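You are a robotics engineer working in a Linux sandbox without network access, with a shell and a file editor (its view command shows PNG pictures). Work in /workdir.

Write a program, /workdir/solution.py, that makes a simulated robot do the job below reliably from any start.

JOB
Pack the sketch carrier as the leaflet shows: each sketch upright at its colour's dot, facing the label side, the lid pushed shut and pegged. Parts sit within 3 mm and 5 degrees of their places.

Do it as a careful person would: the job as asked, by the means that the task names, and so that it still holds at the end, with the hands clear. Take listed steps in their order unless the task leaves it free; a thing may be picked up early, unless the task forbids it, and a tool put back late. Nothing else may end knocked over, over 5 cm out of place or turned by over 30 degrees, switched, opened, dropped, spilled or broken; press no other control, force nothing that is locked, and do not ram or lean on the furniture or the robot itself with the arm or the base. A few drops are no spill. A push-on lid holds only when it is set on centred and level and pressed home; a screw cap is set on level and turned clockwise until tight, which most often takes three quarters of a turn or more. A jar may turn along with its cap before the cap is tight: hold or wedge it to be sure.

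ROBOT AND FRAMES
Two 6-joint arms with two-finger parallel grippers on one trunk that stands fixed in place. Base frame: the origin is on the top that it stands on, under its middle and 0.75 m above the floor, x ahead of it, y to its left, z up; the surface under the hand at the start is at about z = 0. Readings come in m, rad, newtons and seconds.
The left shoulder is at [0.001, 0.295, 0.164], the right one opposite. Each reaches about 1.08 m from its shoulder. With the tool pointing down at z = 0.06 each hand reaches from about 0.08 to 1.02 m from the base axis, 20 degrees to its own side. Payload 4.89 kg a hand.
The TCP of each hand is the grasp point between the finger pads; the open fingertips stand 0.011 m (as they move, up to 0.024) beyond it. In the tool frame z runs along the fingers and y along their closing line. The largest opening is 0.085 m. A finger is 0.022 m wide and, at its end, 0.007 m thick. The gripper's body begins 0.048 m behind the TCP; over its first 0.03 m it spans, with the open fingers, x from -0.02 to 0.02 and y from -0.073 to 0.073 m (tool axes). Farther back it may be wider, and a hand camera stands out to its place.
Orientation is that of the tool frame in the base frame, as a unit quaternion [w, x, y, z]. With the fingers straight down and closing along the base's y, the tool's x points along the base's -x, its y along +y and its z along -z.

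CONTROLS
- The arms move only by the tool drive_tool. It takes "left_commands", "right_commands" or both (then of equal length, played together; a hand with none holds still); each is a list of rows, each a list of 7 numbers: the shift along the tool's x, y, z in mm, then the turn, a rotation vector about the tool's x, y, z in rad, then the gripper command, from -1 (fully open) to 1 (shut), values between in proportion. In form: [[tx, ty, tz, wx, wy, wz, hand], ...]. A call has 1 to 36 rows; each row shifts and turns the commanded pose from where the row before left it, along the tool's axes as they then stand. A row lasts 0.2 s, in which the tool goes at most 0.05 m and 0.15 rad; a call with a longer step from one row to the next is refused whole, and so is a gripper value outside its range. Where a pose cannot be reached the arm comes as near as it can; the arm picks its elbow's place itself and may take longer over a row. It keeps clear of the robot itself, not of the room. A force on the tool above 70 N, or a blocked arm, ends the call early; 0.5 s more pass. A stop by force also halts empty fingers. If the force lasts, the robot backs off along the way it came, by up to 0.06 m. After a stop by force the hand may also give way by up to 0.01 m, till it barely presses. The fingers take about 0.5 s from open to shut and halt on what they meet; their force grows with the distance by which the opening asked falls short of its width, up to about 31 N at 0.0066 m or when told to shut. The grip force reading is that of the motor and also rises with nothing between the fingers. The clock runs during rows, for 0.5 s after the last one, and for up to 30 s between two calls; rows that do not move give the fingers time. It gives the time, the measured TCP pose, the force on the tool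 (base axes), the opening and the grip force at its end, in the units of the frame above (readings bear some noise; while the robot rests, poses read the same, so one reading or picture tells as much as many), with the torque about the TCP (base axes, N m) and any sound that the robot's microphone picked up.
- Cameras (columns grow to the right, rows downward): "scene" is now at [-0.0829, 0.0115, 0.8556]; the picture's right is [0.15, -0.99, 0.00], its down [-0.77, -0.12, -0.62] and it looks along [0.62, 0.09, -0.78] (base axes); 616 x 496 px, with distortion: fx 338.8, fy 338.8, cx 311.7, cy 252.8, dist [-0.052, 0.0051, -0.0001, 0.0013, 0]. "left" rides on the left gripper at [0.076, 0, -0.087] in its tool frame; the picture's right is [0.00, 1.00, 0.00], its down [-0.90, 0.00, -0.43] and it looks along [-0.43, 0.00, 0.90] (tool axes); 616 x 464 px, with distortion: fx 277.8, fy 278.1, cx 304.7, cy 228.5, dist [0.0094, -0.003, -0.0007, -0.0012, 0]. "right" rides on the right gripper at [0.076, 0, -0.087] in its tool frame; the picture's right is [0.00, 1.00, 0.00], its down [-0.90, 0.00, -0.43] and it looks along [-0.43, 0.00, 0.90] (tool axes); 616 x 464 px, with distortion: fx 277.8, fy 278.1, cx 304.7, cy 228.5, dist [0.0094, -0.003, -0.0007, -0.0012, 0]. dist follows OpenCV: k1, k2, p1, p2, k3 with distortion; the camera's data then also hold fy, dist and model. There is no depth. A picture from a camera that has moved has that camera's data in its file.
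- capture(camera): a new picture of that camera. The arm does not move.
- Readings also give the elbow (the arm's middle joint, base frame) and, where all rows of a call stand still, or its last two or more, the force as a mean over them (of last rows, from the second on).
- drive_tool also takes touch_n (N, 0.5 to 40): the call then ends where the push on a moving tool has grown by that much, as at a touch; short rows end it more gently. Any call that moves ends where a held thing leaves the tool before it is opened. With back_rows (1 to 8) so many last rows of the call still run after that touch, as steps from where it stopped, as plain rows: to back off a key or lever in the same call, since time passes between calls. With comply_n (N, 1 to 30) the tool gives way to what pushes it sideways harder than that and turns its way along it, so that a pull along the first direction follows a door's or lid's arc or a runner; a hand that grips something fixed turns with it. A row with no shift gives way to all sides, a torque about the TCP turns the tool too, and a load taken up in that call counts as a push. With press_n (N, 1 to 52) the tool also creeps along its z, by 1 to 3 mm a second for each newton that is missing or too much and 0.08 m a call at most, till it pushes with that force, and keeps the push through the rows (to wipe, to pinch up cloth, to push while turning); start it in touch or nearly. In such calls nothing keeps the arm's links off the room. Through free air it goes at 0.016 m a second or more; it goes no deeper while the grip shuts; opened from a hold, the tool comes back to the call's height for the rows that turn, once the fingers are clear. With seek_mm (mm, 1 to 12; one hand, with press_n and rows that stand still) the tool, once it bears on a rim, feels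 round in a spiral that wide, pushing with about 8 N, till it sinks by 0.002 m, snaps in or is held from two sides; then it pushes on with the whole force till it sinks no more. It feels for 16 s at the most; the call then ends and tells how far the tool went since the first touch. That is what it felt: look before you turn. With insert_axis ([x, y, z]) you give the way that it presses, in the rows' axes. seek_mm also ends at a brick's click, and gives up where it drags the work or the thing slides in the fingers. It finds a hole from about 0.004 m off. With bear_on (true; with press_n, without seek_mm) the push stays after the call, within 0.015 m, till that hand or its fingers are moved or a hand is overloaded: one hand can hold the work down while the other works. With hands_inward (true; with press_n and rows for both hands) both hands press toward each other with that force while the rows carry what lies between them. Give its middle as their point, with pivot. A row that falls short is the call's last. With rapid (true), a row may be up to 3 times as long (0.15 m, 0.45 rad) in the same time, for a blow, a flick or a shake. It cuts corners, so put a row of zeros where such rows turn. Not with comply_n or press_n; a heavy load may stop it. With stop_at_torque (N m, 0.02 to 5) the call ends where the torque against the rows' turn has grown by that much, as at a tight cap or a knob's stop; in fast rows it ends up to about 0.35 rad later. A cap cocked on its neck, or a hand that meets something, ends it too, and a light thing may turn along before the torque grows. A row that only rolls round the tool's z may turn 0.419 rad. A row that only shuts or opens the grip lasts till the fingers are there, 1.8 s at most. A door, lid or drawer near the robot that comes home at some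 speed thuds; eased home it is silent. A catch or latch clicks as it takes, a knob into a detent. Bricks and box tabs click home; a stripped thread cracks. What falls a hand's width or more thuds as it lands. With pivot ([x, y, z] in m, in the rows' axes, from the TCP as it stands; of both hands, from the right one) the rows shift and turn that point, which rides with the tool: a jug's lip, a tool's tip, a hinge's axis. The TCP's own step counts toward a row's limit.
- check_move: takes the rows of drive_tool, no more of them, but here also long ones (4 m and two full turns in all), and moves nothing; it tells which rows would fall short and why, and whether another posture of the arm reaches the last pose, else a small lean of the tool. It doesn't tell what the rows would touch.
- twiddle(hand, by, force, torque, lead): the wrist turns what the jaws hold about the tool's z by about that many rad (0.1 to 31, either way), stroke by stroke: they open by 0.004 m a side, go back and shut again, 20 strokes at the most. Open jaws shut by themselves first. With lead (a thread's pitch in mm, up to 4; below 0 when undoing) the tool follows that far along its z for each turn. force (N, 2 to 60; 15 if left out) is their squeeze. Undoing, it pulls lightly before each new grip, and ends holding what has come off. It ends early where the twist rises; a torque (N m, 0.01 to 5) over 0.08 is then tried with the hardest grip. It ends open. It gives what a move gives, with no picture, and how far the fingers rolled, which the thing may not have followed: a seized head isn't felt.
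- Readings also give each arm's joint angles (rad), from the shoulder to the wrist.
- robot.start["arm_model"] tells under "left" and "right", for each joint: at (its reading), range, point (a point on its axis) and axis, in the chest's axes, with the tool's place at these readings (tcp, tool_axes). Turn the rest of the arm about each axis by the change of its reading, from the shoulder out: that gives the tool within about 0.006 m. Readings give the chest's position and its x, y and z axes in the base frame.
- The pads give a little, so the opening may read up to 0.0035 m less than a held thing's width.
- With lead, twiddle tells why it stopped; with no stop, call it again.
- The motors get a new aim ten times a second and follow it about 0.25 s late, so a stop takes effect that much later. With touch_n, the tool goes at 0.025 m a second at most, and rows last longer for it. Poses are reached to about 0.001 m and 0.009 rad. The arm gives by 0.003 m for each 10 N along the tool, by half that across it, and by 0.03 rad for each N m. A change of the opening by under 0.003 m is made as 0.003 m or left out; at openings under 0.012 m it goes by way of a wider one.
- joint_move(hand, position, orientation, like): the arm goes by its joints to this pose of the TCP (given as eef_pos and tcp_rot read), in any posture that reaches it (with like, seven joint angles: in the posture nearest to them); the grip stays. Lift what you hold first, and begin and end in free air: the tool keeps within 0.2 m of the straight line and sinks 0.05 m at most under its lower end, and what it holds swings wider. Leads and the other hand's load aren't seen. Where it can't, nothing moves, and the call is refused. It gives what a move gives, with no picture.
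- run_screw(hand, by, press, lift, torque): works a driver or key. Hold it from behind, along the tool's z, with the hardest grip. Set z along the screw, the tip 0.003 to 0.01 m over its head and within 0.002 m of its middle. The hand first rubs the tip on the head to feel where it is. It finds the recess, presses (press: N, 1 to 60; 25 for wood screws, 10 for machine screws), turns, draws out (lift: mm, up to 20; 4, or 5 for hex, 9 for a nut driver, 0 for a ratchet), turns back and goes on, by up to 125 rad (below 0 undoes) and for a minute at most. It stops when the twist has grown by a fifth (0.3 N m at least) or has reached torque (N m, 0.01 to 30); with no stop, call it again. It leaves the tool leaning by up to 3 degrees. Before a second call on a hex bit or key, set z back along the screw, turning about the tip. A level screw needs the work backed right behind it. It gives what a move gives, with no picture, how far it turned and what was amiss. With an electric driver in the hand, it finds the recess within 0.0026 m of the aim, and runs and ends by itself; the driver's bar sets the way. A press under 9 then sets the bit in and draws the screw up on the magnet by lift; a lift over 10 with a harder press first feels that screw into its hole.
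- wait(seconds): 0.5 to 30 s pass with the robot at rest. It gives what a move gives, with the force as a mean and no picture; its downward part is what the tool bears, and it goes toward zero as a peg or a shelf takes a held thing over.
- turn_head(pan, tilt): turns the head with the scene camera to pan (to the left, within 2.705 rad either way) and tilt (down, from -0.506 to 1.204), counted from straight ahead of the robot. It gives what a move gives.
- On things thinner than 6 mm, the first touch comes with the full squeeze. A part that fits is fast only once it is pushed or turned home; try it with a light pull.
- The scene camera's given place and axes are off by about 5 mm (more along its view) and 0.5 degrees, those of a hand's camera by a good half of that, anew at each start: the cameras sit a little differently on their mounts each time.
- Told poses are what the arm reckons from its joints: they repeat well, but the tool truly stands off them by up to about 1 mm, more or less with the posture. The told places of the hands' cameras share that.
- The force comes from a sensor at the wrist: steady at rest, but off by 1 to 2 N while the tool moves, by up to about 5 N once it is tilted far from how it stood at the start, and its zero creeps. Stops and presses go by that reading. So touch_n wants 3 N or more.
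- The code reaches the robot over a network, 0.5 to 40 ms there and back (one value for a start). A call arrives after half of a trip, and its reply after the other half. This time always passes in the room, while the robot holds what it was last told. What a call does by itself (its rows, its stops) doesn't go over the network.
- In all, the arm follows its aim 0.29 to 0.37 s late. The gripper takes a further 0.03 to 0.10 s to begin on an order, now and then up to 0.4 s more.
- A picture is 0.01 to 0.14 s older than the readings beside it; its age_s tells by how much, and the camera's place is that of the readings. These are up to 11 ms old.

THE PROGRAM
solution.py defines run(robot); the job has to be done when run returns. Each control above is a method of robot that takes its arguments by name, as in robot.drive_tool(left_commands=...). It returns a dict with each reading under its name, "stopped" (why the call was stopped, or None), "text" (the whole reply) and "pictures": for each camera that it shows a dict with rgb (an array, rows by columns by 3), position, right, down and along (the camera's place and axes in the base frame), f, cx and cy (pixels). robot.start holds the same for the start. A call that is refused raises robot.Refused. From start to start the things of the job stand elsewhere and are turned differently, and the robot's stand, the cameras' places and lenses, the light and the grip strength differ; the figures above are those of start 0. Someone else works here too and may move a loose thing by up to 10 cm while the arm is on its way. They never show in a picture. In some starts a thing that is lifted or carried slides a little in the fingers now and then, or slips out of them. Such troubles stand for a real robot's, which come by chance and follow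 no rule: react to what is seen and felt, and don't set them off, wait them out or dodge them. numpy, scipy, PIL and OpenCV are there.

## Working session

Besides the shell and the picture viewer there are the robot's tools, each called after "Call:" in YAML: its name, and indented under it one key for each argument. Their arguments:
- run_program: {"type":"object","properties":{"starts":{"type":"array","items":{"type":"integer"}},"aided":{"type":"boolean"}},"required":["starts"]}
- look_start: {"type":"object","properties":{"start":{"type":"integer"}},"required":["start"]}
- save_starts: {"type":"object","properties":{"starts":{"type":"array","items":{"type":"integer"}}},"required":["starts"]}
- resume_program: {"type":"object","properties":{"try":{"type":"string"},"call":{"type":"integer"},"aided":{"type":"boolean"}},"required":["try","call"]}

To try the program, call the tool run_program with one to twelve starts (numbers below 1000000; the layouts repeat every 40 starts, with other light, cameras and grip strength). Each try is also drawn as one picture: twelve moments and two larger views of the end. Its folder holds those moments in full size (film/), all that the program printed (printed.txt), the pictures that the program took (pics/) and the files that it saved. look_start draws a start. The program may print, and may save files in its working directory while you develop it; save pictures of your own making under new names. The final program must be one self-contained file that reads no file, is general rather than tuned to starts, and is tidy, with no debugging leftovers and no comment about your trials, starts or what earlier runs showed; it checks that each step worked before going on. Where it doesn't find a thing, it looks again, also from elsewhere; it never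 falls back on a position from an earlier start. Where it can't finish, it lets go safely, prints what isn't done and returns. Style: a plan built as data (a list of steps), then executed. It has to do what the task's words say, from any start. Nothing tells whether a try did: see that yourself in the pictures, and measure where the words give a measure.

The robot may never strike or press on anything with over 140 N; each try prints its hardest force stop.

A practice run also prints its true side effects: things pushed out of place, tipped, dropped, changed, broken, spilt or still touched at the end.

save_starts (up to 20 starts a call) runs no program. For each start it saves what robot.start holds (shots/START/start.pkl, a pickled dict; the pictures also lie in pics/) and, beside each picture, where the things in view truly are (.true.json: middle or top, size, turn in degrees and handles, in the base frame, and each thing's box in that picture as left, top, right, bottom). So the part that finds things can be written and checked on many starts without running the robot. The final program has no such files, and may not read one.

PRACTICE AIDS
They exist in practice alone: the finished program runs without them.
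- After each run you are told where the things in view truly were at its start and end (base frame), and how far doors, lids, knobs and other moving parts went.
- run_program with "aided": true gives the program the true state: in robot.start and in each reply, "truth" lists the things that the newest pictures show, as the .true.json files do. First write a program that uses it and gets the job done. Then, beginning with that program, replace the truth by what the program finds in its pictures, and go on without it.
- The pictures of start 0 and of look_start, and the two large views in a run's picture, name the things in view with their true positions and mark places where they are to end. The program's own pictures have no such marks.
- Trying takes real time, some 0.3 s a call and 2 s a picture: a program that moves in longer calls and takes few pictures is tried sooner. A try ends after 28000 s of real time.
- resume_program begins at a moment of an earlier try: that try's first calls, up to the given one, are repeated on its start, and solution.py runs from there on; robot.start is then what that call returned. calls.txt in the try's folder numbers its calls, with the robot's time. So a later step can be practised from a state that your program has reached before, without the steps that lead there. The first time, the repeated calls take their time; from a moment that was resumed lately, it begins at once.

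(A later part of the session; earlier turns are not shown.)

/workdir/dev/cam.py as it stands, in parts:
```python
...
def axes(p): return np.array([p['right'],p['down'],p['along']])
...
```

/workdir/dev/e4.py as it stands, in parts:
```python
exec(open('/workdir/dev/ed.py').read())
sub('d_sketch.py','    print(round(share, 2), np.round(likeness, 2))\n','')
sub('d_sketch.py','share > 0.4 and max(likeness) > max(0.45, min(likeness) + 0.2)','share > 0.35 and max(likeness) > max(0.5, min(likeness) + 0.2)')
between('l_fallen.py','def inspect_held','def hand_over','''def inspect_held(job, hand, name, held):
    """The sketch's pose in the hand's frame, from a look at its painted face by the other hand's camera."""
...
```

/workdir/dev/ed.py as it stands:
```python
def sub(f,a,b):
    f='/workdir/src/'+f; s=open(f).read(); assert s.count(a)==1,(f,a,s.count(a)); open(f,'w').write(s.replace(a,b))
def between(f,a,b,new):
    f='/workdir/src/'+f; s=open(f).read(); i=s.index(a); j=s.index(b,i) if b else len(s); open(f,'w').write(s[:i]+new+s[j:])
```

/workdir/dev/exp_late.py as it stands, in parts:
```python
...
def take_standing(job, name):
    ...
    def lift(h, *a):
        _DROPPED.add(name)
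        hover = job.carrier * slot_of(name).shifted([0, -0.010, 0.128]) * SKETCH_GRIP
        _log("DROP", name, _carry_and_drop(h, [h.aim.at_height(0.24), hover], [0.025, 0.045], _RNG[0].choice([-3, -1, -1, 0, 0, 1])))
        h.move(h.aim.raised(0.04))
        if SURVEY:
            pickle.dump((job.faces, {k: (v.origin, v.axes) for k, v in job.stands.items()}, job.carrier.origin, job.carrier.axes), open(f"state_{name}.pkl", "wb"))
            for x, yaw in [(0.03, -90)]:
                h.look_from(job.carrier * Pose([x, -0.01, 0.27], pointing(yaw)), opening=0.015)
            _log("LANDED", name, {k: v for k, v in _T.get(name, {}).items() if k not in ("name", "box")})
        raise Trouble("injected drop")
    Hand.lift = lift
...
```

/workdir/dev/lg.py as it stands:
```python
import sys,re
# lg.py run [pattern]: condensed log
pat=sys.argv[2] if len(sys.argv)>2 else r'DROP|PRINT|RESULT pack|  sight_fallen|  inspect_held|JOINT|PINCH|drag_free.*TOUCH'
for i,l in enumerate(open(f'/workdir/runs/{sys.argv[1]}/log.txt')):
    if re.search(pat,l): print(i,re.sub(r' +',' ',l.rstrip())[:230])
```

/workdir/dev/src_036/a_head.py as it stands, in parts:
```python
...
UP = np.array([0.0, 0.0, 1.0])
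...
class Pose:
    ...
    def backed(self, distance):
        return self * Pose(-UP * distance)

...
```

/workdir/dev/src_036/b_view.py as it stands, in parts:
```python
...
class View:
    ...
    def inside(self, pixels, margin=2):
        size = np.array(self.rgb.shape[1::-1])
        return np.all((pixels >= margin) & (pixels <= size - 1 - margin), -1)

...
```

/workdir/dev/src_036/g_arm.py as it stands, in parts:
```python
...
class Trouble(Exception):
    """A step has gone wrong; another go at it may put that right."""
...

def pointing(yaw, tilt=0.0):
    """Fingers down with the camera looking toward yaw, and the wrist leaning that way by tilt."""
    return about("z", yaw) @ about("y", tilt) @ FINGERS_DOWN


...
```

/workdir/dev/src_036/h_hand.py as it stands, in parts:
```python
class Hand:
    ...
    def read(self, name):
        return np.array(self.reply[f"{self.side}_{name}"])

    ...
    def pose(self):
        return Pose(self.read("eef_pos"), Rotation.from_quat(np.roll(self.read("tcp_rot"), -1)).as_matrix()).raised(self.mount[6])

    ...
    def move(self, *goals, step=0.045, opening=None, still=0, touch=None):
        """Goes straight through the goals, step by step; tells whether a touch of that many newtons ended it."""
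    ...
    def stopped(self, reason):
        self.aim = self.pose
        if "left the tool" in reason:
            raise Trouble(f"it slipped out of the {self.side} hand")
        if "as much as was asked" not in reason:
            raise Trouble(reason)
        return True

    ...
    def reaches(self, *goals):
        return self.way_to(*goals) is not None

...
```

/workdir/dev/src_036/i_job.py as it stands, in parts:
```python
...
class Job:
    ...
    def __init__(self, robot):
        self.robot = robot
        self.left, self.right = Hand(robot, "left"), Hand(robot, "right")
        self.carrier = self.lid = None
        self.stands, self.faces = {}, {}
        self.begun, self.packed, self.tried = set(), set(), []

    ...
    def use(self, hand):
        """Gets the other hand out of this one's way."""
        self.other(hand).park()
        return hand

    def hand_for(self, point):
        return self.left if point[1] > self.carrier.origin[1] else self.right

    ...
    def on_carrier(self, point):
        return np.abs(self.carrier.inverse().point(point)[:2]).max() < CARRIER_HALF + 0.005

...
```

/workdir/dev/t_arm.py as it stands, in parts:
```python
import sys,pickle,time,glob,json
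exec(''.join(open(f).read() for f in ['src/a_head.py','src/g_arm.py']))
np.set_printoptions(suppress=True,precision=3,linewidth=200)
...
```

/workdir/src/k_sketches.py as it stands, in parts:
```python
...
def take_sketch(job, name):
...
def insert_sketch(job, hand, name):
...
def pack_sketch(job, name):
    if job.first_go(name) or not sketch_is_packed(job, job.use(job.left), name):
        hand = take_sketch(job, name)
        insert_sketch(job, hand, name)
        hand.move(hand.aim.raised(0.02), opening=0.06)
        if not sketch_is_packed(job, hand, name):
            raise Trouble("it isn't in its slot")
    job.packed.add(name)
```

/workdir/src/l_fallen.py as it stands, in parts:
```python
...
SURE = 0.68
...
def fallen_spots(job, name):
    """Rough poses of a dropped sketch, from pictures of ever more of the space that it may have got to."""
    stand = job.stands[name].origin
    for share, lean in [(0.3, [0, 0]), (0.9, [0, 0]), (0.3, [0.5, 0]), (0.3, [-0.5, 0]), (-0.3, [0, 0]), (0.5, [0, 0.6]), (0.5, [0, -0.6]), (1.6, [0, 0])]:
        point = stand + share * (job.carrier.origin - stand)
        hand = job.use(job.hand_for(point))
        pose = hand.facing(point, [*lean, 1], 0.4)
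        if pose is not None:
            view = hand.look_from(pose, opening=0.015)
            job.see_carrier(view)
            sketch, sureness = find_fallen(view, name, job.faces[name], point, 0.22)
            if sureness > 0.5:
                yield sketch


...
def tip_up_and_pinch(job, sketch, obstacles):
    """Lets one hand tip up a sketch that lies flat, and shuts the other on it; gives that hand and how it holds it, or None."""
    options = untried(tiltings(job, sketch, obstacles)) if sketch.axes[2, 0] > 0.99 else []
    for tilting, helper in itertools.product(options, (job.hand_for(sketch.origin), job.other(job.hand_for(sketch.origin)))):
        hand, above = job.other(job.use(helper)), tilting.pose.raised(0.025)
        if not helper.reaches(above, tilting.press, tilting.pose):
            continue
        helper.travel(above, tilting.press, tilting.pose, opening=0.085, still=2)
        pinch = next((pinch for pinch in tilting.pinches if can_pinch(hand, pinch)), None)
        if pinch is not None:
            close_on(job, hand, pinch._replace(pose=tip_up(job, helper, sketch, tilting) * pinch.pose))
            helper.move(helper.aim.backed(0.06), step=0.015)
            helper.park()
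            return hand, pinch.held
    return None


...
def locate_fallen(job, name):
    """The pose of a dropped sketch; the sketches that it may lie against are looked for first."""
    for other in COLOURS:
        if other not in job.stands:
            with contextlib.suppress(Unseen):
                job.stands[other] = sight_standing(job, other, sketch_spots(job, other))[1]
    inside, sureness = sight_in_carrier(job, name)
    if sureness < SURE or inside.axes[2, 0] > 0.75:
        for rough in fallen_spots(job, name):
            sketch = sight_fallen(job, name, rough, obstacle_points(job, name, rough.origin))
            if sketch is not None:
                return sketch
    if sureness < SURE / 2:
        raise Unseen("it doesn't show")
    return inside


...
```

```bash
cd /workdir; python3 dev/lg.py 038_start1 '' | sed -n '/^311 /,$p' | grep -v "fit_carrier" | sed -E 's/ e\[.*F\[/ F[/' | cut -c1-190 | grep -v -E "PIC.*TRUTH *$" | head -40;  python3 dev/lg.py 038_start21 '' | sed -n '/LANDED orange/,$p' | grep -v "fit_carrier" | sed -E 's/ e\[.*F\[/ F[/' | cut -c1-170 | grep -E "PINCH|inspect_held \[|stopped|PIC.*(fallen|orange)|find_fallen" | head -60
```

```text
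311  424.7 l pinch_fallen/locate_fallen/fallen_spots [482.1 148.2 305.7] F[ 0.1 -0.4 0.5] gap14.7
314  find_fallen 1.00 [540.1 238.4 15. ] y9.7 t-87.0,-0.6 n[ 5.2 0.9 -99.9] top[-99.8 4.7 -5.2]
315  429.9 l pinch_fallen/locate_fallen/sight_fallen [539.4 189.2 195.7] F[-0.2 -0.1 0.2] gap14.7
317  find_fallen 1.00 [540.3 238.4 15. ] y14.1 t-87.5,-0.7 n[ 4.2 1.1 -99.9] top[-99.8 4.7 -4.2]
318  435.2 l pinch_fallen/locate_fallen/sight_fallen [640.4 235.8 173.2] F[-0.1 0.6 1.2] gap14.7
320  find_fallen 1.00 [540.7 238.2 15. ] y8.8 t-87.5,-0.5 n[ 4.3 0.7 -99.9] top[-99.8 4.6 -4.3]
321  sight_fallen [540.5 238.3 15. ] y-168.6 t87.5,0.6
322  443.1 l pinch_fallen/tip_up_and_pinch [553.6 252.4 73.4] F[-0.1 0.7 0.5] gap85.2
323  452.2 l pinch_fallen/tip_up_and_pinch/park [360. 340. 380.] F[0.6 0.3 0. ] gap85.2
324  460.0 r pinch_fallen/tip_up_and_pinch [553.6 252.4 73.4] F[-0.2 -0.9 0.4] gap85.2
325  462.1 r pinch_fallen/tip_up_and_pinch/tip_up [534.8 253.5 37.4] F[ 0.2 -0.1 0.1] gap85.2
326  464.4 r pinch_fallen/tip_up_and_pinch/tip_up [534.8 253.5 12.4] F[0. 0.1 1.4] gap85.2 TOUCH
327  466.1 r pinch_fallen/tip_up_and_pinch/tip_up [540.8 253.2 22. ] F[-2.1 -1.8 9.3] gap85.5
328  469.7 r pinch_fallen/tip_up_and_pinch/tip_up [554.2 252.3 42. ] F[-1.5 -0.2 4.5] gap85.5
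329  PINCH left merit 3.5 open 23.8 back [25.7 80.2 53.8]
330  475.9 l tip_up_and_pinch/close_on/close_on [551.6 324.9 64.6] F[-0.9 1.7 0.7] gap24.0
331  476.7 l close_on/close_on/reach_for [551.6 324.9 64.6] F[-0.9 1.7 0.9] gap24.0
332  478.6 l close_on/close_on/reach_for [545.2 304.8 51.2] F[-1.3 1.6 0.1] gap24.0
333  480.7 l tip_up_and_pinch/close_on/close_on [545.2 304.8 51.2] F[-0.5 3.8 0.3] gap10.5
334  469.7 r pinch_fallen/tip_up_and_pinch [575.3 251.2 99.7] F[-1.5 -0.2 4.5] gap85.5
335 PRINT pack the orange sketch: the right hand cannot reach there
336  482.4 l clear_hands/clear/release [545.2 304.8 51.2] F[-1.2 1.3 0.4] gap20.7
337  483.9 l clear_hands/clear/release [555.5 336.9 72.7] F[-1.1 0.5 -0.2] gap20.7
338  489.2 l clear_hands/clear/park [360. 340. 380.] F[ 0. -0.2 0.1] gap20.7
339  496.8 r clear_hands/clear/park [ 360. -340. 380.] F[-0.7 -0.6 -0.4] gap85.2
340 RESULT pack the orange sketch False
341 PRINT Not done: pack the orange sketch; pack the purple sketch; take the hands away
449  PIC 84 right pinch_fallen/locate_fallen/sight_in_carrier TRUTH
451  PIC 85 right pinch_fallen/locate_fallen/sight_in_carrier TRUTH
453  PIC 86 right pinch_fallen/locate_fallen/sight_in_carrier TRUTH
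455  PIC 87 right pinch_fallen/locate_fallen/sight_in_carrier TRUTH
459  PIC 88 right pinch_fallen/locate_fallen/fallen_spots TRUTH
461  find_fallen 0.28 [ 544.3 -236.4 202.4] y-66.7 t25.3,63.7 n[ 35.8 -83. 42.8] top[-93.2 -34.4 11.2]
463  PIC 89 right pinch_fallen/locate_fallen/fallen_spots TRUTH
465  find_fallen 0.52 [423.2 -43.2 99.5] y-11.4 t-11.0,79.0 n[ 96.2 -19.3 -19. ] top[-20. -98. -1.4]
468  PIC 90 left pinch_fallen/locate_fallen/sight_fallen TRUTH
469  find_fallen 0.58 [439.5 -61. 126.3] y1.0 t-0.5,-49.2 n[100. 1.7 -0.9] top[-0.7 75.7 65.4]
473  PIC 91 right pinch_fallen/locate_fallen/fallen_spots TRUTH
475  find_fallen 0.70 [438.8 -60.9 127.7] y1.4 t0.7,-47.1 n[100. 2.4 1.3] top[-2.6 73.2 68.1]
477  PIC 92 right pinch_fallen/locate_fallen/sight_fallen TRUTH
478  find_fallen 0.74 [426.7 -64.7 122.4] y7.8 t1.0,-49.2 n[99.1 13.6 1.8] top[-11.5 74.9 65.3]
480  PIC 93 right pinch_fallen/locate_fallen/sight_fallen TRUTH
481  find_fallen 0.94 [438. -61.8 127.1] y1.4 t0.7,-47.5 n[100. 2.4 1.3] top[-2.6 73.6 67.6]
483  PIC 94 right pinch_fallen/locate_fallen/sight_fallen TRUTH
484  find_fallen 0.76 [448.6 -73.1 137.9] y7.0 t-7.5,-45.3 n[ 98.4 12.1 -13.1] top[ 0.4 72.2 69.1]
487  PIC 95 right pinch_fallen/locate_fallen/fallen_spots TRUTH
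489  find_fallen 0.31 [ 552.5 -262.8 138.5] y-63.9 t-0.6,-80.5 n[ 44. -89.8 -1. ] top[ 88.5 43.6 -16.5]
491  PIC 96 right pinch_fallen/locate_fallen/fallen_spots TRUTH
493  find_fallen 0.57 [407.9 -74.1 110.6] y-20.5 t-18.4,-44.3 n[ 88.9 -33.2 -31.6] top[45.8 61.5 64.2]
495  PIC 97 right pinch_fallen/locate_fallen/sight_fallen TRUTH
496  find_fallen 0.65 [461.1 -70.3 113. ] y-6.6 t-4.5,-48.5 n[ 99. -11.5 -7.9] top[13.9 74. 65.8]
498  PIC 98 right pinch_fallen/locate_fallen/sight_fallen TRUTH
499  find_fallen 0.85 [438.7 -61.7 128.1] y1.3 t0.8,-47.3 n[100. 2.2 1.4] top[-2.6 73.5 67.8]
501  PIC 99 right pinch_fallen/locate_fallen/sight_fallen TRUTH
502  find_fallen 0.89 [438.5 -61.8 127.8] y1.3 t0.6,-47.3 n[100. 2.3 1. ] top[-2.4 73.4 67.8]
505  PINCH left merit 5.0 open 14.0 back [-2.5 73.5 67.8]
511  777.0 l inspect_held [560. 140.1 269. ] F[-0.1 0.1 -1.2] gap0.0 stopped in row 27 (left hand): the held thing left the tool; the commanded pose is now the thud
517  PIC 100 left sketch_is_packed/watch_carrier TRUTH orange [551. 36. 58.] y-85.0 t6; purple [621. 305. 56.] y90.0 t1
532  PIC 104 right pinch_fallen/locate_fallen/sight_in_carrier TRUTH
534  PIC 105 right pinch_fallen/locate_fallen/sight_in_carrier TRUTH
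536  PIC 106 right pinch_fallen/locate_fallen/sight_in_carrier TRUTH
538  PIC 107 right pinch_fallen/locate_fallen/sight_in_carrier TRUTH
542  PIC 108 right pinch_fallen/locate_fallen/fallen_spots TRUTH
544  find_fallen 0.42 [444. -90.9 65.8] y166.5 t59.9,-29.6 n[-48.8 11.7 86.5] top[ -8.3 -99.3 8.8]
546  PIC 109 right pinch_fallen/locate_fallen/fallen_spots TRUTH
548  find_fallen 0.29 [ 413.8 -208.3 91.8] y-80.3 t61.1,-28.7 n[ 8.2 -47.7 87.5] top[99.6 6.4 -5.8]
550  PIC 110 right pinch_fallen/locate_fallen/fallen_spots TRUTH
552  find_fallen 0.39 [ 794.7 -150.5 133. ] y91.1 t73.2,-15.6 n[-0.5 28.8 95.7] top[-94.1 32.3 -10.3]
554  PIC 111 right pinch_fallen/locate_fallen/fallen_spots TRUTH
556  find_fallen 0.29 [ 544. -245.6 117.5] y-94.7 t4.1,-76.8 n[ -8.3 -99.4 7.2] top[ 97.1 -9.6 -21.7]
558  PIC 112 right pinch_fallen/locate_fallen/fallen_spots TRUTH
560  find_fallen 0.35 [ 598.8 -189.8 85. ] y-151.3 t72.8,-6.5 n[-26. -14.2 95.5] top[95.7 9.2 27.4]
562  PIC 113 right pinch_fallen/locate_fallen/fallen_spots TRUTH
564  find_fallen 0.51 [380.1 -10.5 45.4] y78.6 t65.8,-21.9 n[ 8.1 40.2 91.2] top[-96.7 -19.1 16.9]
567  PIC 114 left pinch_fallen/locate_fallen/sight_fallen TRUTH
568  find_fallen 0.25 [408.5 -29.9 190.7] y-160.9 t28.9,25.1 n[-82.8 -28.6 48.3] top[-55.7 32.1 -76.6]
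570  PIC 115 left pinch_fallen/locate_fallen/sight_fallen TRUTH
571  find_fallen 0.24 [402.5 7.1 111.2] y161.0 t49.6,-29.2 n[-61.3 21.1 76.1] top[-71.9 -54.8 -42.8]
573  PIC 116 left pinch_fallen/locate_fallen/sight_fallen TRUTH
574  find_fallen 0.32 [426.3 -28.4 83. ] y9.8 t51.9,-33.3 n[60.8 10.5 78.7] top[ 20.3 93.8 -28.2]
576  PIC 117 left pinch_fallen/locate_fallen/sight_fallen TRUTH
577  find_fallen 0.33 [344.6 -26. 117.1] y1.7 t45.7,-1.2 n[69.9 2.1 71.5] top[ 71.4 5.1 -69.9]
580  PIC 118 left pinch_fallen/locate_fallen/fallen_spots TRUTH
582  find_fallen 0.38 [351.5 -95.8 152.5] y-173.7 t42.7,-10.2 n[-73.1 -8.1 67.8] top[ 68. -16.6 71.4]
```

```bash
cd /workdir; cat > dev/e1.py <<'E'
exec(open('dev/ed.py').read())
sub('g_arm.py','''def pointing(yaw''','''class Slip(Trouble):
    """A thing has left a hand."""

    def __init__(self, hand):
        super().__init__(f"it slipped out of the {hand.side} hand")
        self.place = hand.pose.point(0.05 * UP)


def pointing(yaw''')
s=open('src/h_hand.py').read(); assert s.count('raise Trouble(f"it slipped out of the {self.side} hand")')==2
open('src/h_hand.py','w').write(s.replace('raise Trouble(f"it slipped out of the {self.side} hand")','raise Slip(self)'))
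sub('i_job.py','self.stands, self.faces = {}, {}','self.stands, self.faces, self.lost_at = {}, {}, {}')
sub('k_sketches.py','''        hand = take_sketch(job, name)
        insert_sketch(job, hand, name)
''','''        try:
            hand = take_sketch(job, name)
            insert_sketch(job, hand, name)
        except Slip as slip:
            job.lost_at[name] = slip.place
            raise
''')
between('l_fallen.py','    stand = job.stands[name].origin\n','        hand = job.use(job.hand_for(point))','''    stand, carrier = job.stands[name].origin, job.carrier.origin
    lost_at, midway = job.lost_at.get(name, stand) * [1, 1, 0], (stand + carrier) / 2
    looks = [(lost_at, lean) for lean in ([0, 0], [0.5, 0], [-0.5, 0])] + [(midway, lean) for lean in ([0, 0], [0, 0.6], [0, -0.6])]
    for point, lean in looks + [(stand + share * (carrier - stand), [0, 0]) for share in (0.9, -0.3, 1.6)]:
''')
sub('l_fallen.py','''    if sureness < SURE or inside.axes[2, 0] > 0.75:
''','''    lost_over_it = name in job.lost_at and job.on_carrier(job.lost_at[name])
    if sureness < (0.45 if lost_over_it else SURE) or inside.axes[2, 0] > 0.75:
''')
sub('l_fallen.py','if not helper.reaches(above, tilting.press, tilting.pose):','if not helper.reaches(above, tilting.press, tilting.pose, tilting.pose.backed(0.045)):')
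sub('l_fallen.py','helper.move(helper.aim.backed(0.06), step=0.015)','helper.move(helper.aim.backed(0.04), step=0.015)')
E
python3 dev/e1.py; sed -n '/^def fallen_spots/,/^def sight_fallen/p' src/l_fallen.py; sed -i 's/raise Trouble("injected drop")/raise Slip(h)/' dev/exp_late.py dev/exp_inject.py; grep -n "PINCH" dev/*.py | head
```

```text
def fallen_spots(job, name):
    """Rough poses of a dropped sketch, from pictures of ever more of the space that it may have got to."""
    stand, carrier = job.stands[name].origin, job.carrier.origin
    lost_at, midway = job.lost_at.get(name, stand) * [1, 1, 0], (stand + carrier) / 2
    looks = [(lost_at, lean) for lean in ([0, 0], [0.5, 0], [-0.5, 0])] + [(midway, lean) for lean in ([0, 0], [0, 0.6], [0, -0.6])]
    for point, lean in looks + [(stand + share * (carrier - stand), [0, 0]) for share in (0.9, -0.3, 1.6)]:
        hand = job.use(job.hand_for(point))
        pose = hand.facing(point, [*lean, 1], 0.4)
        if pose is not None:
            view = hand.look_from(pose, opening=0.015)
            job.see_carrier(view)
            sketch, sureness = find_fallen(view, name, job.faces[name], point, 0.22)
            if sureness > 0.5:
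                yield sketch


def sight_fallen(job, name, sketch, obstacles):
dev/hook.py:84:    _log("      PINCH", hand.side, f"merit {pinch.merit*1000:.1f} open {pinch.opening*1000:.1f} back {-pinch.pose.axes[:,2]*100}"); return _oc2(job, hand, pinch)
dev/lg.py:3:pat=sys.argv[2] if len(sys.argv)>2 else r'DROP|PRINT|RESULT pack|  sight_fallen|  inspect_held|JOINT|PINCH|drag_free.*TOUCH'
dev/t_tube.py:22:        if 'PINCH' in l:
```

```bash
cd /workdir; wc -l src/*.py; cat src/n_plan.py; cat src/l_fallen.py
```

```text
  107 src/a_head.py
  165 src/b_view.py
  106 src/c_carrier.py
  276 src/d_sketch.py
   82 src/e_lid.py
   76 src/f_peg.py
   87 src/g_arm.py
  169 src/h_hand.py
   92 src/i_job.py
   64 src/j_room.py
  132 src/k_sketches.py
  293 src/l_fallen.py
  311 src/m_lidpeg.py
   46 src/n_plan.py
 2006 total


# ---------------------------------------------------------------- the plan

def clear_hands(job):
    for hand in sorted((job.left, job.right), key=lambda hand: hand.picked_at is not None):
        hand.clear()


Step = namedtuple("Step", "what action arguments")
PLAN = [
    Step("find the carrier", find_carrier, ()),
    *(Step(f"calibrate the {side} camera", calibrate, (side,)) for side in ("left", "right")),
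    *(Step(f"pack the {name} sketch", pack_sketch, (name,)) for name in COLOURS),
    Step("slide the lid shut", shut_lid, ()),
    Step("peg the lid", peg_lid, ()),
    Step("take the hands away", clear_hands, ()),
]
GOES, ROUNDS = 3, 3


def carry_out(job, step):
    """Tries a step till it works; after a go that didn't, the hands are emptied and taken away."""
    for _ in range(GOES):
        try:
            step.action(job, *step.arguments)
            return True
        except (Trouble, job.robot.Refused) as trouble:
            print(f"{step.what}: {trouble}")
        with contextlib.suppress(Trouble, job.robot.Refused):
            clear_hands(job)
    return False


def run(robot):
    """Steps of one kind may come in any order, so one that doesn't work is taken up again after the others."""
    job, undone = Job(robot), list(PLAN)
    while undone:
        stage = [step for step in undone if step.action is undone[0].action]
        for step in stage * ROUNDS:
            if step in undone and carry_out(job, step):
                undone.remove(step)
        if any(step in undone for step in stage):
            print("Not done: " + "; ".join(step.what for step in undone))
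            return
    print("The carrier is packed, shut and pegged.")


# ---------------------------------------------------------------- picking up a fallen sketch
# Its edges are counted in quarter turns from the picture's top.

SURE = 0.68
SLANTS = [(0, 0.016), (15, 0.014), (25, 0.012), (35, 0.014), (35, 0.011), (45, 0.012), (45, 0.009)]
TIP_UP, CARRY_Z = 25, 0.29
Pinch = namedtuple("Pinch", "merit pose opening held")
Tilting = namedtuple("Tilting", "merit pose press edge pinches")
Drag = namedtuple("Drag", "merit press end")


def edge_frame(sketch, edge):
    """The frame in the middle of an edge, with z pointing away from the sketch."""
    return sketch * Pose(np.zeros(3), about("x", 90 * edge)) * Pose(UP * SKETCH_HALF[2 - edge % 2])


def turned_up(sketch):
    return sketch if sketch.axes[2, 0] > 0 else sketch * flat_pose(0, 0, 180)


def sight_in_carrier(job, name):
    """The pose in which a dropped sketch would be in the carrier, and how sure it is that it's there."""
    hand = job.use(job.hand_for(job.stands[name].origin))
    views = [hand.look_from(job.carrier * Pose([x, -0.01, 0.27], pointing(-90)), opening=0.015) for x in (-0.09, -0.03, 0.03, 0.09)]
    job.see_carrier(views[-1])
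    sketch, sureness = find_in_carrier(views, name, job.carrier)
    return turned_up(sketch), sureness


def fallen_spots(job, name):
    """Rough poses of a dropped sketch, from pictures of ever more of the space that it may have got to."""
    stand, carrier = job.stands[name].origin, job.carrier.origin
    lost_at, midway = job.lost_at.get(name, stand) * [1, 1, 0], (stand + carrier) / 2
    looks = [(lost_at, lean) for lean in ([0, 0], [0.5, 0], [-0.5, 0])] + [(midway, lean) for lean in ([0, 0], [0, 0.6], [0, -0.6])]
    for point, lean in looks + [(stand + share * (carrier - stand), [0, 0]) for share in (0.9, -0.3, 1.6)]:
        hand = job.use(job.hand_for(point))
        pose = hand.facing(point, [*lean, 1], 0.4)
        if pose is not None:
            view = hand.look_from(pose, opening=0.015)
            job.see_carrier(view)
            sketch, sureness = find_fallen(view, name, job.faces[name], point, 0.22)
            if sureness > 0.5:
                yield sketch


def sight_fallen(job, name, sketch, obstacles):
    """The sketch's pose from two close looks that agree; or None."""
    hand, fits = job.use(job.hand_for(sketch.origin)), []
    for aside in [(0, 0), (0.6, 0), (-0.6, 0), (0, 0.6), (0, -0.6)]:
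        pose = hand.facing(sketch.origin, turned_up(sketch).axes[:, 0] + [*aside, 1], 0.25)
        if pose is None or clearance(obstacles, pose, 0.015) < 0.015:
            continue
        seen, sureness = find_fallen(hand.look_from(pose, opening=0.015), name, job.faces[name], sketch.origin, 0.06, [sketch])
        if sureness < SURE:
            continue
        sketch = turned_up(seen)
        for earlier in fits:
            for miss in ways_up(earlier.inverse() * sketch):
                if np.linalg.norm(miss.origin) < 0.005 and np.linalg.norm(turn_of(miss.axes)) < 0.12:
                    return earlier.nudged(np.r_[miss.origin, turn_of(miss.axes)] / 2)
        fits.append(sketch)
    return None


def drawback(job, pose):
    """Grows with earlier goes from about this pose, and with a wrist so far ahead that the upper arm leans over the leaflet."""
    def likeness(tried, back, spread):
        apart = np.linalg.norm(pose.backed(back).origin - tried.backed(back).origin)
        return np.exp(-(apart / spread) ** 2) * (pose.axes[:, 1] @ tried.axes[:, 1]) ** 4

    again = sum(0.01 * likeness(tried, 0.1, 0.05) + 0.035 * likeness(tried, -0.02, 0.02) for tried in job.tried)
    return again + 0.1 * max(0, pose.backed(0.26).origin[0] - job.carrier.origin[0] - 0.15)


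def best_first(options, count=20):
    return sorted(options, key=lambda option: -option.merit)[:count]


def untried(options):
    return [option for option in best_first(options) if option.merit > -0.025]


def pinches(job, sketch, obstacles):
    """Ways to get one finger under a raised edge and the other over it, with the tool steeper than the sketch."""
    for edge, offset, (slant, depth) in itertools.product(range(4), (0, 0.36, -0.36, 0.72, -0.72), SLANTS):
        wedge = depth * np.tan(np.radians(slant))
        opening = wedge + SKETCH_THICKNESS + 0.011
        frame = edge_frame(sketch, edge) * Pose([0, offset * SKETCH_HALF[1 + edge % 2], 0])
        for yaw in (-90, 90):
            grip = Pose(UP * (finger_reach(opening) - depth), pointing(yaw))
            pose = frame * Pose(np.zeros(3), about("y", slant)) * grip.shifted([wedge / 2, 0, 0])
            if pose.axes[2, 2] < -0.5 and lowest_gripper_z(pose, opening) > BOARD_Z + 0.002:
                room = min(clearance(obstacles, pose, opening), clearance(obstacles, pose.backed(0.025), opening), 0.008)
                if room > 0.002:
                    merit = room - 0.00006 * slant + 0.4 * (depth - 0.016) - 0.002 * abs(offset) - drawback(job, pose)
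                    yield Pinch(merit, pose, opening, (frame * grip).inverse() * sketch)


def can_pinch(hand, pinch):
    return hand.reaches(pinch.pose.backed(0.025), pinch.pose, pinch.pose.at_height(max(CARRY_Z, pinch.pose.origin[2] + 0.13)))


def close_on(job, hand, pinch):
    job.tried.append(pinch.pose)
    hand.travel(pinch.pose.backed(0.025), pinch.pose, opening=pinch.opening)
    hand.reach_for(pinch.pose)
    hand.move(opening=0.0, still=4)


def pinch_raised_edge(job, sketch, obstacles):
    """Shuts a hand on a sketch that has an edge off the board; gives the hand and how it holds it, or None."""
    for pinch in untried(pinches(job, sketch, obstacles)):
        hand = job.use(job.hand_for(pinch.pose.backed(0.2).origin))
        if can_pinch(hand, pinch):
            close_on(job, hand, pinch)
            return hand, pinch.held
    return None


def swung(sketch, edge, degrees):
    """The motion that shoves a long edge of a lying sketch a little and raises it, with the opposite edge as the hinge."""
    hinge = edge_frame(sketch, edge) * Pose([-SKETCH_HALF[0], 0, -SKETCH_HEIGHT])
    return hinge * Pose(-UP * (0.003 + 0.00024 * degrees), about("y", degrees)) * hinge.inverse()


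def tiltings(job, sketch, obstacles):
    """Ways for one hand to tip up a lying sketch, with a finger on its face and the other against an edge."""
    for edge, offset, yaw in itertools.product((0, 2), (-0.015, 0.015), (-90, 90)):
        frame = edge_frame(sketch, edge) * Pose([SKETCH_HALF[0], offset, -0.0395], about("y", 88))
        press, swing = frame * Pose(UP * finger_reach(0.085), pointing(yaw)), swung(sketch, edge, TIP_UP)
        room = min(clearance(obstacles, press, 0.085), clearance(obstacles, swing * press, 0.085), 0.008)
        options = best_first(pinches(job, swing * sketch, np.r_[obstacles, gripper_points(swing * press, 0.085)])) if room > 0.002 else []
        if options:
            yield Tilting(room + options[0].merit - drawback(job, swing * press), swing * press, press, edge, options)


def tip_up(job, hand, sketch, tilting):
    """Tips up a lying sketch; gives how much higher than thought it lay."""
    job.tried.append(tilting.pose)
    press = tilting.press
    hand.move(press.raised(0.03), press.raised(0.01), step=0.015)
    if not hand.move(press.raised(-0.015), step=0.002, touch=4) or hand.pose.origin[2] > press.origin[2] + 0.005:
        raise Trouble("the fingers don't come down on it")
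    felt = Pose(UP * (hand.pose.origin[2] - press.origin[2]))
    shoved = press.shifted(-0.003 * edge_frame(sketch, tilting.edge).axes[:, 2])
    hand.move(felt * swung(sketch, tilting.edge, 0) * shoved, felt * swung(sketch, tilting.edge, 0) * shoved.raised(-0.005), step=0.003)
    hand.move(*(felt * swung(sketch, tilting.edge, angle) * shoved.raised(-0.005) for angle in np.linspace(5, TIP_UP, 5)), step=0.006)
    if hand.read("ft_force")[2] < 3:
        raise Trouble("it doesn't tip up")
    return felt.raised(0.002)


def tip_up_and_pinch(job, sketch, obstacles):
    """Lets one hand tip up a sketch that lies flat, and shuts the other on it; gives that hand and how it holds it, or None."""
    options = untried(tiltings(job, sketch, obstacles)) if sketch.axes[2, 0] > 0.99 else []
    for tilting, helper in itertools.product(options, (job.hand_for(sketch.origin), job.other(job.hand_for(sketch.origin)))):
        hand, above = job.other(job.use(helper)), tilting.pose.raised(0.025)
        if not helper.reaches(above, tilting.press, tilting.pose, tilting.pose.backed(0.045)):
            continue
        helper.travel(above, tilting.press, tilting.pose, opening=0.085, still=2)
        pinch = next((pinch for pinch in tilting.pinches if can_pinch(hand, pinch)), None)
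        if pinch is not None:
            close_on(job, hand, pinch._replace(pose=tip_up(job, helper, sketch, tilting) * pinch.pose))
            helper.move(helper.aim.backed(0.04), step=0.015)
            helper.park()
            return hand, pinch.held
    return None


def dragged(sketch, shift, obstacles):
    """The pose of a lying sketch after a drag, in which its low side stays down and the other rides on things; None if they bar it."""
    moved, slope = sketch.shifted(shift), np.degrees(np.arccos(sketch.axes[2, 0]))
    foot = flat_pose(0, 0, heading(-sketch.axes[:, 0])).shifted(moved.point(-SKETCH_HALF * np.sign(sketch.axes[2])))
    props = foot.inverse().point(obstacles[np.all(np.abs(moved.inverse().point(obstacles)[:, 1:]) < SKETCH_HALF[1:] + 0.002, 1)])
    slopes = np.degrees(np.arctan2(props[:, 2], props[:, 0]))
    if len(props) and (slopes.max() > 1.9 * slope or props[slopes.argmax(), 0] < 1.2 * foot.inverse().point(moved.origin)[0]):
        return None
    return foot * Pose(np.zeros(3), about("y", slope - slopes.max(initial=0))) * foot.inverse() * moved


def drags(job, sketch, obstacles):
    """Ways to drag a sketch with shut fingers: to where it can be pinched, or else to where there is more room."""
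    uphill = about("z", heading(-sketch.axes[:, 0]))
    for up, aside in itertools.product((0, 0.014, 0.028, -0.04), (0, 0.022, -0.022, 0.044, -0.044)):
        end = dragged(sketch, uphill @ [up, aside, 0], obstacles) if up or aside else None
        if end is not None:
            room = np.linalg.norm(obstacles - end.origin, axis=1).min(initial=0.2)
            merit = max((pinch.merit for pinch in pinches(job, end, obstacles)), default=room - 1)
            spot = [SKETCH_HALF[0], *(-0.015 * uphill[:, 0] @ sketch.axes[:, 1:])]
            for yaw in (-90, 0, 90, 180):
                poses = [Pose(pose.point(spot), pointing(yaw)).backed(finger_reach(0)) for pose in (sketch, end)]
                if all(clearance(obstacles, pose, 0) > 0.003 for pose in poses):
                    yield Drag(merit - 0.02 * abs(aside), *poses)


def drag_free(job, sketch, obstacles):
    hand = job.use(job.hand_for(sketch.origin))
    drag = next((drag for drag in best_first(drags(job, sketch, obstacles)) if hand.reaches(drag.press, drag.end)), None)
    if drag is None:
        raise Trouble("there is no room for the fingers round it")
    hand.travel(drag.press.raised(0.015), drag.press, drag.end, opening=0.001)
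    if hand.move(drag.press.raised(-0.01), step=0.002, touch=4):
        hand.move(hand.aim.shifted(drag.end.origin - drag.press.origin).raised(-0.001), step=0.003, touch=15)
    hand.move(hand.aim.raised(0.03), step=0.01)


def held_out(job, hand, held, yaw):
    """The pose in which a hand holds a sketch out to the other one."""
    axes = pointing(yaw, 45 * np.sign(yaw) * hand.outward)
    place = [max(job.carrier.origin[0] + 0.03, 0.56), job.carrier.origin[1] + 0.18, 0.2]
    return Pose(place - axes @ held.origin, axes)


def inspect_held(job, hand, name, held):
    """The sketch's pose in the hand's frame, from a look at its painted face by the other hand's camera."""
    other = job.other(hand)
    yaws = sorted((-90, 90), key=lambda yaw: (held_out(job, hand, held, yaw) * held).axes[0, 0])
    for lean, yaw in itertools.product((0.35, 0.7), yaws):
        job.use(hand).travel(held_out(job, hand, held, yaw))
        hand.check_grip()
        guess = hand.pose * held
        pose = other.facing(guess.origin, [-0.9, lean * other.outward, 1], 0.27)
        sketch = None if pose is None else find_held(other.look_from(pose, opening=0.015), job.faces[name], guess)
        if sketch is not None:
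            seen = hand.pose.inverse() * sketch
            return Pose(seen.origin * [1, 0, 1], seen.axes)
    raise Trouble("its painted face doesn't show")


def hand_over(job, hand, held):
    """Passes a sketch on, to be taken by its top edge or else by a side; gives its pose in the new grip."""
    other, offers = job.other(hand), []
    for yaw, edge in itertools.product((-90, 90), range(4)):
        pose = held_out(job, hand, held, yaw)
        frame = edge_frame(pose * held, edge)
        if frame.axes[:, 2] @ unit(UP + [0, other.outward, 0]) > 0.7:
            offers.append((min(edge, 4 - edge), pose, frame.backed(SKETCH_HALF[2]) * SKETCH_GRIP))
    _, pose, grasp = min(offers, key=lambda offer: offer[0])
    job.use(hand).travel(pose)
    other.travel(grasp.backed(0.05), grasp, opening=0.03)
    hand.check_grip()
    other.take(grasp, SKETCH_THICKNESS)
    other.picked_at = grasp.raised(BOARD_Z - lowest_z(pose * held))
    hand.release(0.03, 0.05)
    hand.park()
    return grasp.inverse() * pose * held


def locate_fallen(job, name):
    """The pose of a dropped sketch; the sketches that it may lie against are looked for first."""
    for other in COLOURS:
        if other not in job.stands:
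            with contextlib.suppress(Unseen):
                job.stands[other] = sight_standing(job, other, sketch_spots(job, other))[1]
    inside, sureness = sight_in_carrier(job, name)
    lost_over_it = name in job.lost_at and job.on_carrier(job.lost_at[name])
    if sureness < (0.45 if lost_over_it else SURE) or inside.axes[2, 0] > 0.75:
        for rough in fallen_spots(job, name):
            sketch = sight_fallen(job, name, rough, obstacle_points(job, name, rough.origin))
            if sketch is not None:
                return sketch
    if sureness < SURE / 2:
        raise Unseen("it doesn't show")
    return inside


def pinch_fallen(job, name):
    """Gives a hand that is shut on the dropped sketch, and the sketch's pose in its frame."""
    for _ in range(3):
        sketch = locate_fallen(job, name)
        obstacles = obstacle_points(job, name, sketch.origin)
        taken = pinch_raised_edge(job, sketch, obstacles) or tip_up_and_pinch(job, sketch, obstacles)
        if taken is not None:
            return taken
        drag_free(job, sketch, obstacles)
    raise Trouble("there is no room for the fingers round it")


def take_fallen(job, name):
    """Picks up a dropped sketch and passes it from hand to hand till one has it by its top edge."""
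    hand, held = pinch_fallen(job, name)
    hand.check_grip()
    hand.lift(CARRY_Z)
    for _ in range(6):
        held = inspect_held(job, hand, name, held)
        off = held * SKETCH_GRIP
        if np.linalg.norm(off.origin) < 0.005 and np.linalg.norm(turn_of(off.axes)) < 0.05:
            job.use(hand).picked_at = job.stands[name] * SKETCH_GRIP
            return hand
        hand, held = job.other(hand), hand_over(job, hand, held)
    raise Trouble("it can't be turned upright")
```

```bash
cd /workdir; cat dev/exp_inject.py; echo ------; cat dev/exp_late.py; echo ------; cat dev/exp_peg.py; echo -----; cat dev/build.py
```

```text
def _carry_and_drop(h, goals, steps, share):
    poses = [h.aim]
    for g, s in zip(goals, steps):
        poses += next(ways(poses[-1], g, s))
    n = max(3, int(round(share * (len(poses) - 1))))
    poses = poses[:n + 3]
    rows = []
    for i, (a, b) in enumerate(zip(poses, poses[1:])):
        r = a.inverse() * b
        rows.append([*(1000 * r.origin), *turn_of(r.axes), 1.0 if i < n else 0.75])
    rows += [[0] * 6 + [0.75]] * 3
    h.reply = h.robot.drive_tool(**{f"{h.side}_commands": np.array(rows, float).tolist()})
    h.aim, h.opening, h.picked_at = h.pose, 0.02, None
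    return n, len(poses)
_old_take = take_standing
SEED = 0; _DROPPED = set(); _RNG = []
def take_standing(job, name):
    if name in _DROPPED: return _old_take(job, name)
    if not _RNG: _RNG.append(np.random.default_rng(int(abs(job.left.mount[0]) * 1e9) + SEED))
    old = Hand.lift
    def lift(h, *a):
        _DROPPED.add(name)
        hover = job.carrier * slot_of(name).shifted([0, -0.010, 0.128]) * SKETCH_GRIP
        _log("DROP", name, _carry_and_drop(h, [h.aim.at_height(0.24), hover], [0.025, 0.045], _RNG[0].uniform(0.56, 0.86)))
        raise Slip(h)
    Hand.lift = lift
    try: return _old_take(job, name)
    finally: Hand.lift = old
GOES, ROUNDS = 3, 2
PLAN = [s for s in PLAN if "lid" not in s.what]
_oc = carry_out
def carry_out(job, step):
    ok = _oc(job, step); _log("RESULT", step.what, ok)
    return ok
------

def _carry_and_drop(h, goals, steps, j):
    poses = [h.aim]
    for g, s in zip(goals, steps):
        poses += next(ways(poses[-1], g, s))
    n = len(poses) - 1 - j
    poses += [poses[-1]] * 5
    rows = []
    for i, (a, b) in enumerate(zip(poses, poses[1:])):
        r = a.inverse() * b
        rows.append([*(1000 * r.origin), *turn_of(r.axes), 1.0 if i < n else 0.75])
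    h.reply = h.robot.drive_tool(**{f"{h.side}_commands": np.array(rows, float).tolist()})
    h.aim, h.opening, h.picked_at = h.pose, 0.02, None
    return j
_old_take = take_standing
SEED = 1; _DROPPED = set(); _RNG = []; SURVEY = True
def take_standing(job, name):
    if not _RNG:
        _RNG.append(np.random.default_rng(int(abs(job.left.mount[0]) * 1e9) + SEED))
        _DROPPED.update(list(COLOURS)[:_RNG[0].integers(0, 6)])
    if name in _DROPPED: return _old_take(job, name)
    old = Hand.lift
    def lift(h, *a):
        _DROPPED.add(name)
        hover = job.carrier * slot_of(name).shifted([0, -0.010, 0.128]) * SKETCH_GRIP
        _log("DROP", name, _carry_and_drop(h, [h.aim.at_height(0.24), hover], [0.025, 0.045], _RNG[0].choice([-3, -1, -1, 0, 0, 1])))
        h.move(h.aim.raised(0.04))
        if SURVEY:
            pickle.dump((job.faces, {k: (v.origin, v.axes) for k, v in job.stands.items()}, job.carrier.origin, job.carrier.axes), open(f"state_{name}.pkl", "wb"))
            for x, yaw in [(0.03, -90)]:
                h.look_from(job.carrier * Pose([x, -0.01, 0.27], pointing(yaw)), opening=0.015)
            _log("LANDED", name, {k: v for k, v in _T.get(name, {}).items() if k not in ("name", "box")})
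        raise Slip(h)
    Hand.lift = lift
    try: return _old_take(job, name)
    finally: Hand.lift = old
GOES, ROUNDS = 3, 1
PLAN = [s for s in PLAN if "lid" not in s.what]
_oc = carry_out
_DEAD = []
def carry_out(job, step):
    if _DEAD: return False
    ok = _oc(job, step); _log("RESULT", step.what, ok)
    if not ok: _DEAD.append(1)
    return ok
------

GOES = 5
SEED, ROUNDS = 1, 5
def _old_run(robot):
    robot.start["pictures"] = {c: robot.r.capture(camera=c)["pictures"][c] for c in ("left", "right")}
    job = Job(robot)
    for step in PLAN[:3]: carry_out(job, step)
    c = job.carrier.origin
    for n, (x, y) in zip(["blue", "pink", "orange", "yellow", "green", "purple"], [(x, y) for y in (-0.22, 0.355) for x in (-0.074, 0.036, 0.146)]):
        job.stands[n] = Pose([c[0] + x, c[1] + y, 0.056]); job.packed.add(n)
    job.lid = job.carrier * LID_SHUT
    rng = np.random.default_rng(SEED)
    for k in range(ROUNDS + 1):
        t0 = job.right.reply["clock"]
        ok = carry_out(job, PLAN[-2]); print("RESULT peg", k, ok, round(job.right.reply["clock"] - t0))
        if not ok or k == ROUNDS: return
        h = job.use(job.right); job.tried.clear()
        g = (job.carrier * PEG_HOME) * Pose(UP * PEG_DEPTH, pointing(90))
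        h.travel(g.backed(0.04), opening=0.03); h.take(g, 0.016); h.lift()
        p = job.carrier.origin + [rng.uniform(0.10, 0.15), rng.uniform(-0.15, 0.0), 0]
        if k == 3: p = job.carrier.origin + [0.01, -0.03, 0]
        h.travel(Pose(p, pointing(90, rng.uniform(-12, 12))).at_height(0.2 if k == 3 else 0.12))
        h.move(h.aim.raised(0.05), step=0.025, opening=0.03); h.picked_at = None
        _log("DROP"); h.park()
-----
import sys,glob
s=''.join(open(f).read() for f in sorted(glob.glob('/workdir/src/[a-z]_*.py')))
for extra in sys.argv[1:]: s+=open(f'/workdir/dev/{extra}.py').read()
compile(s,'solution.py','exec')
open('/workdir/solution.py','w').write(s); print(len(s.splitlines()),'lines')
```

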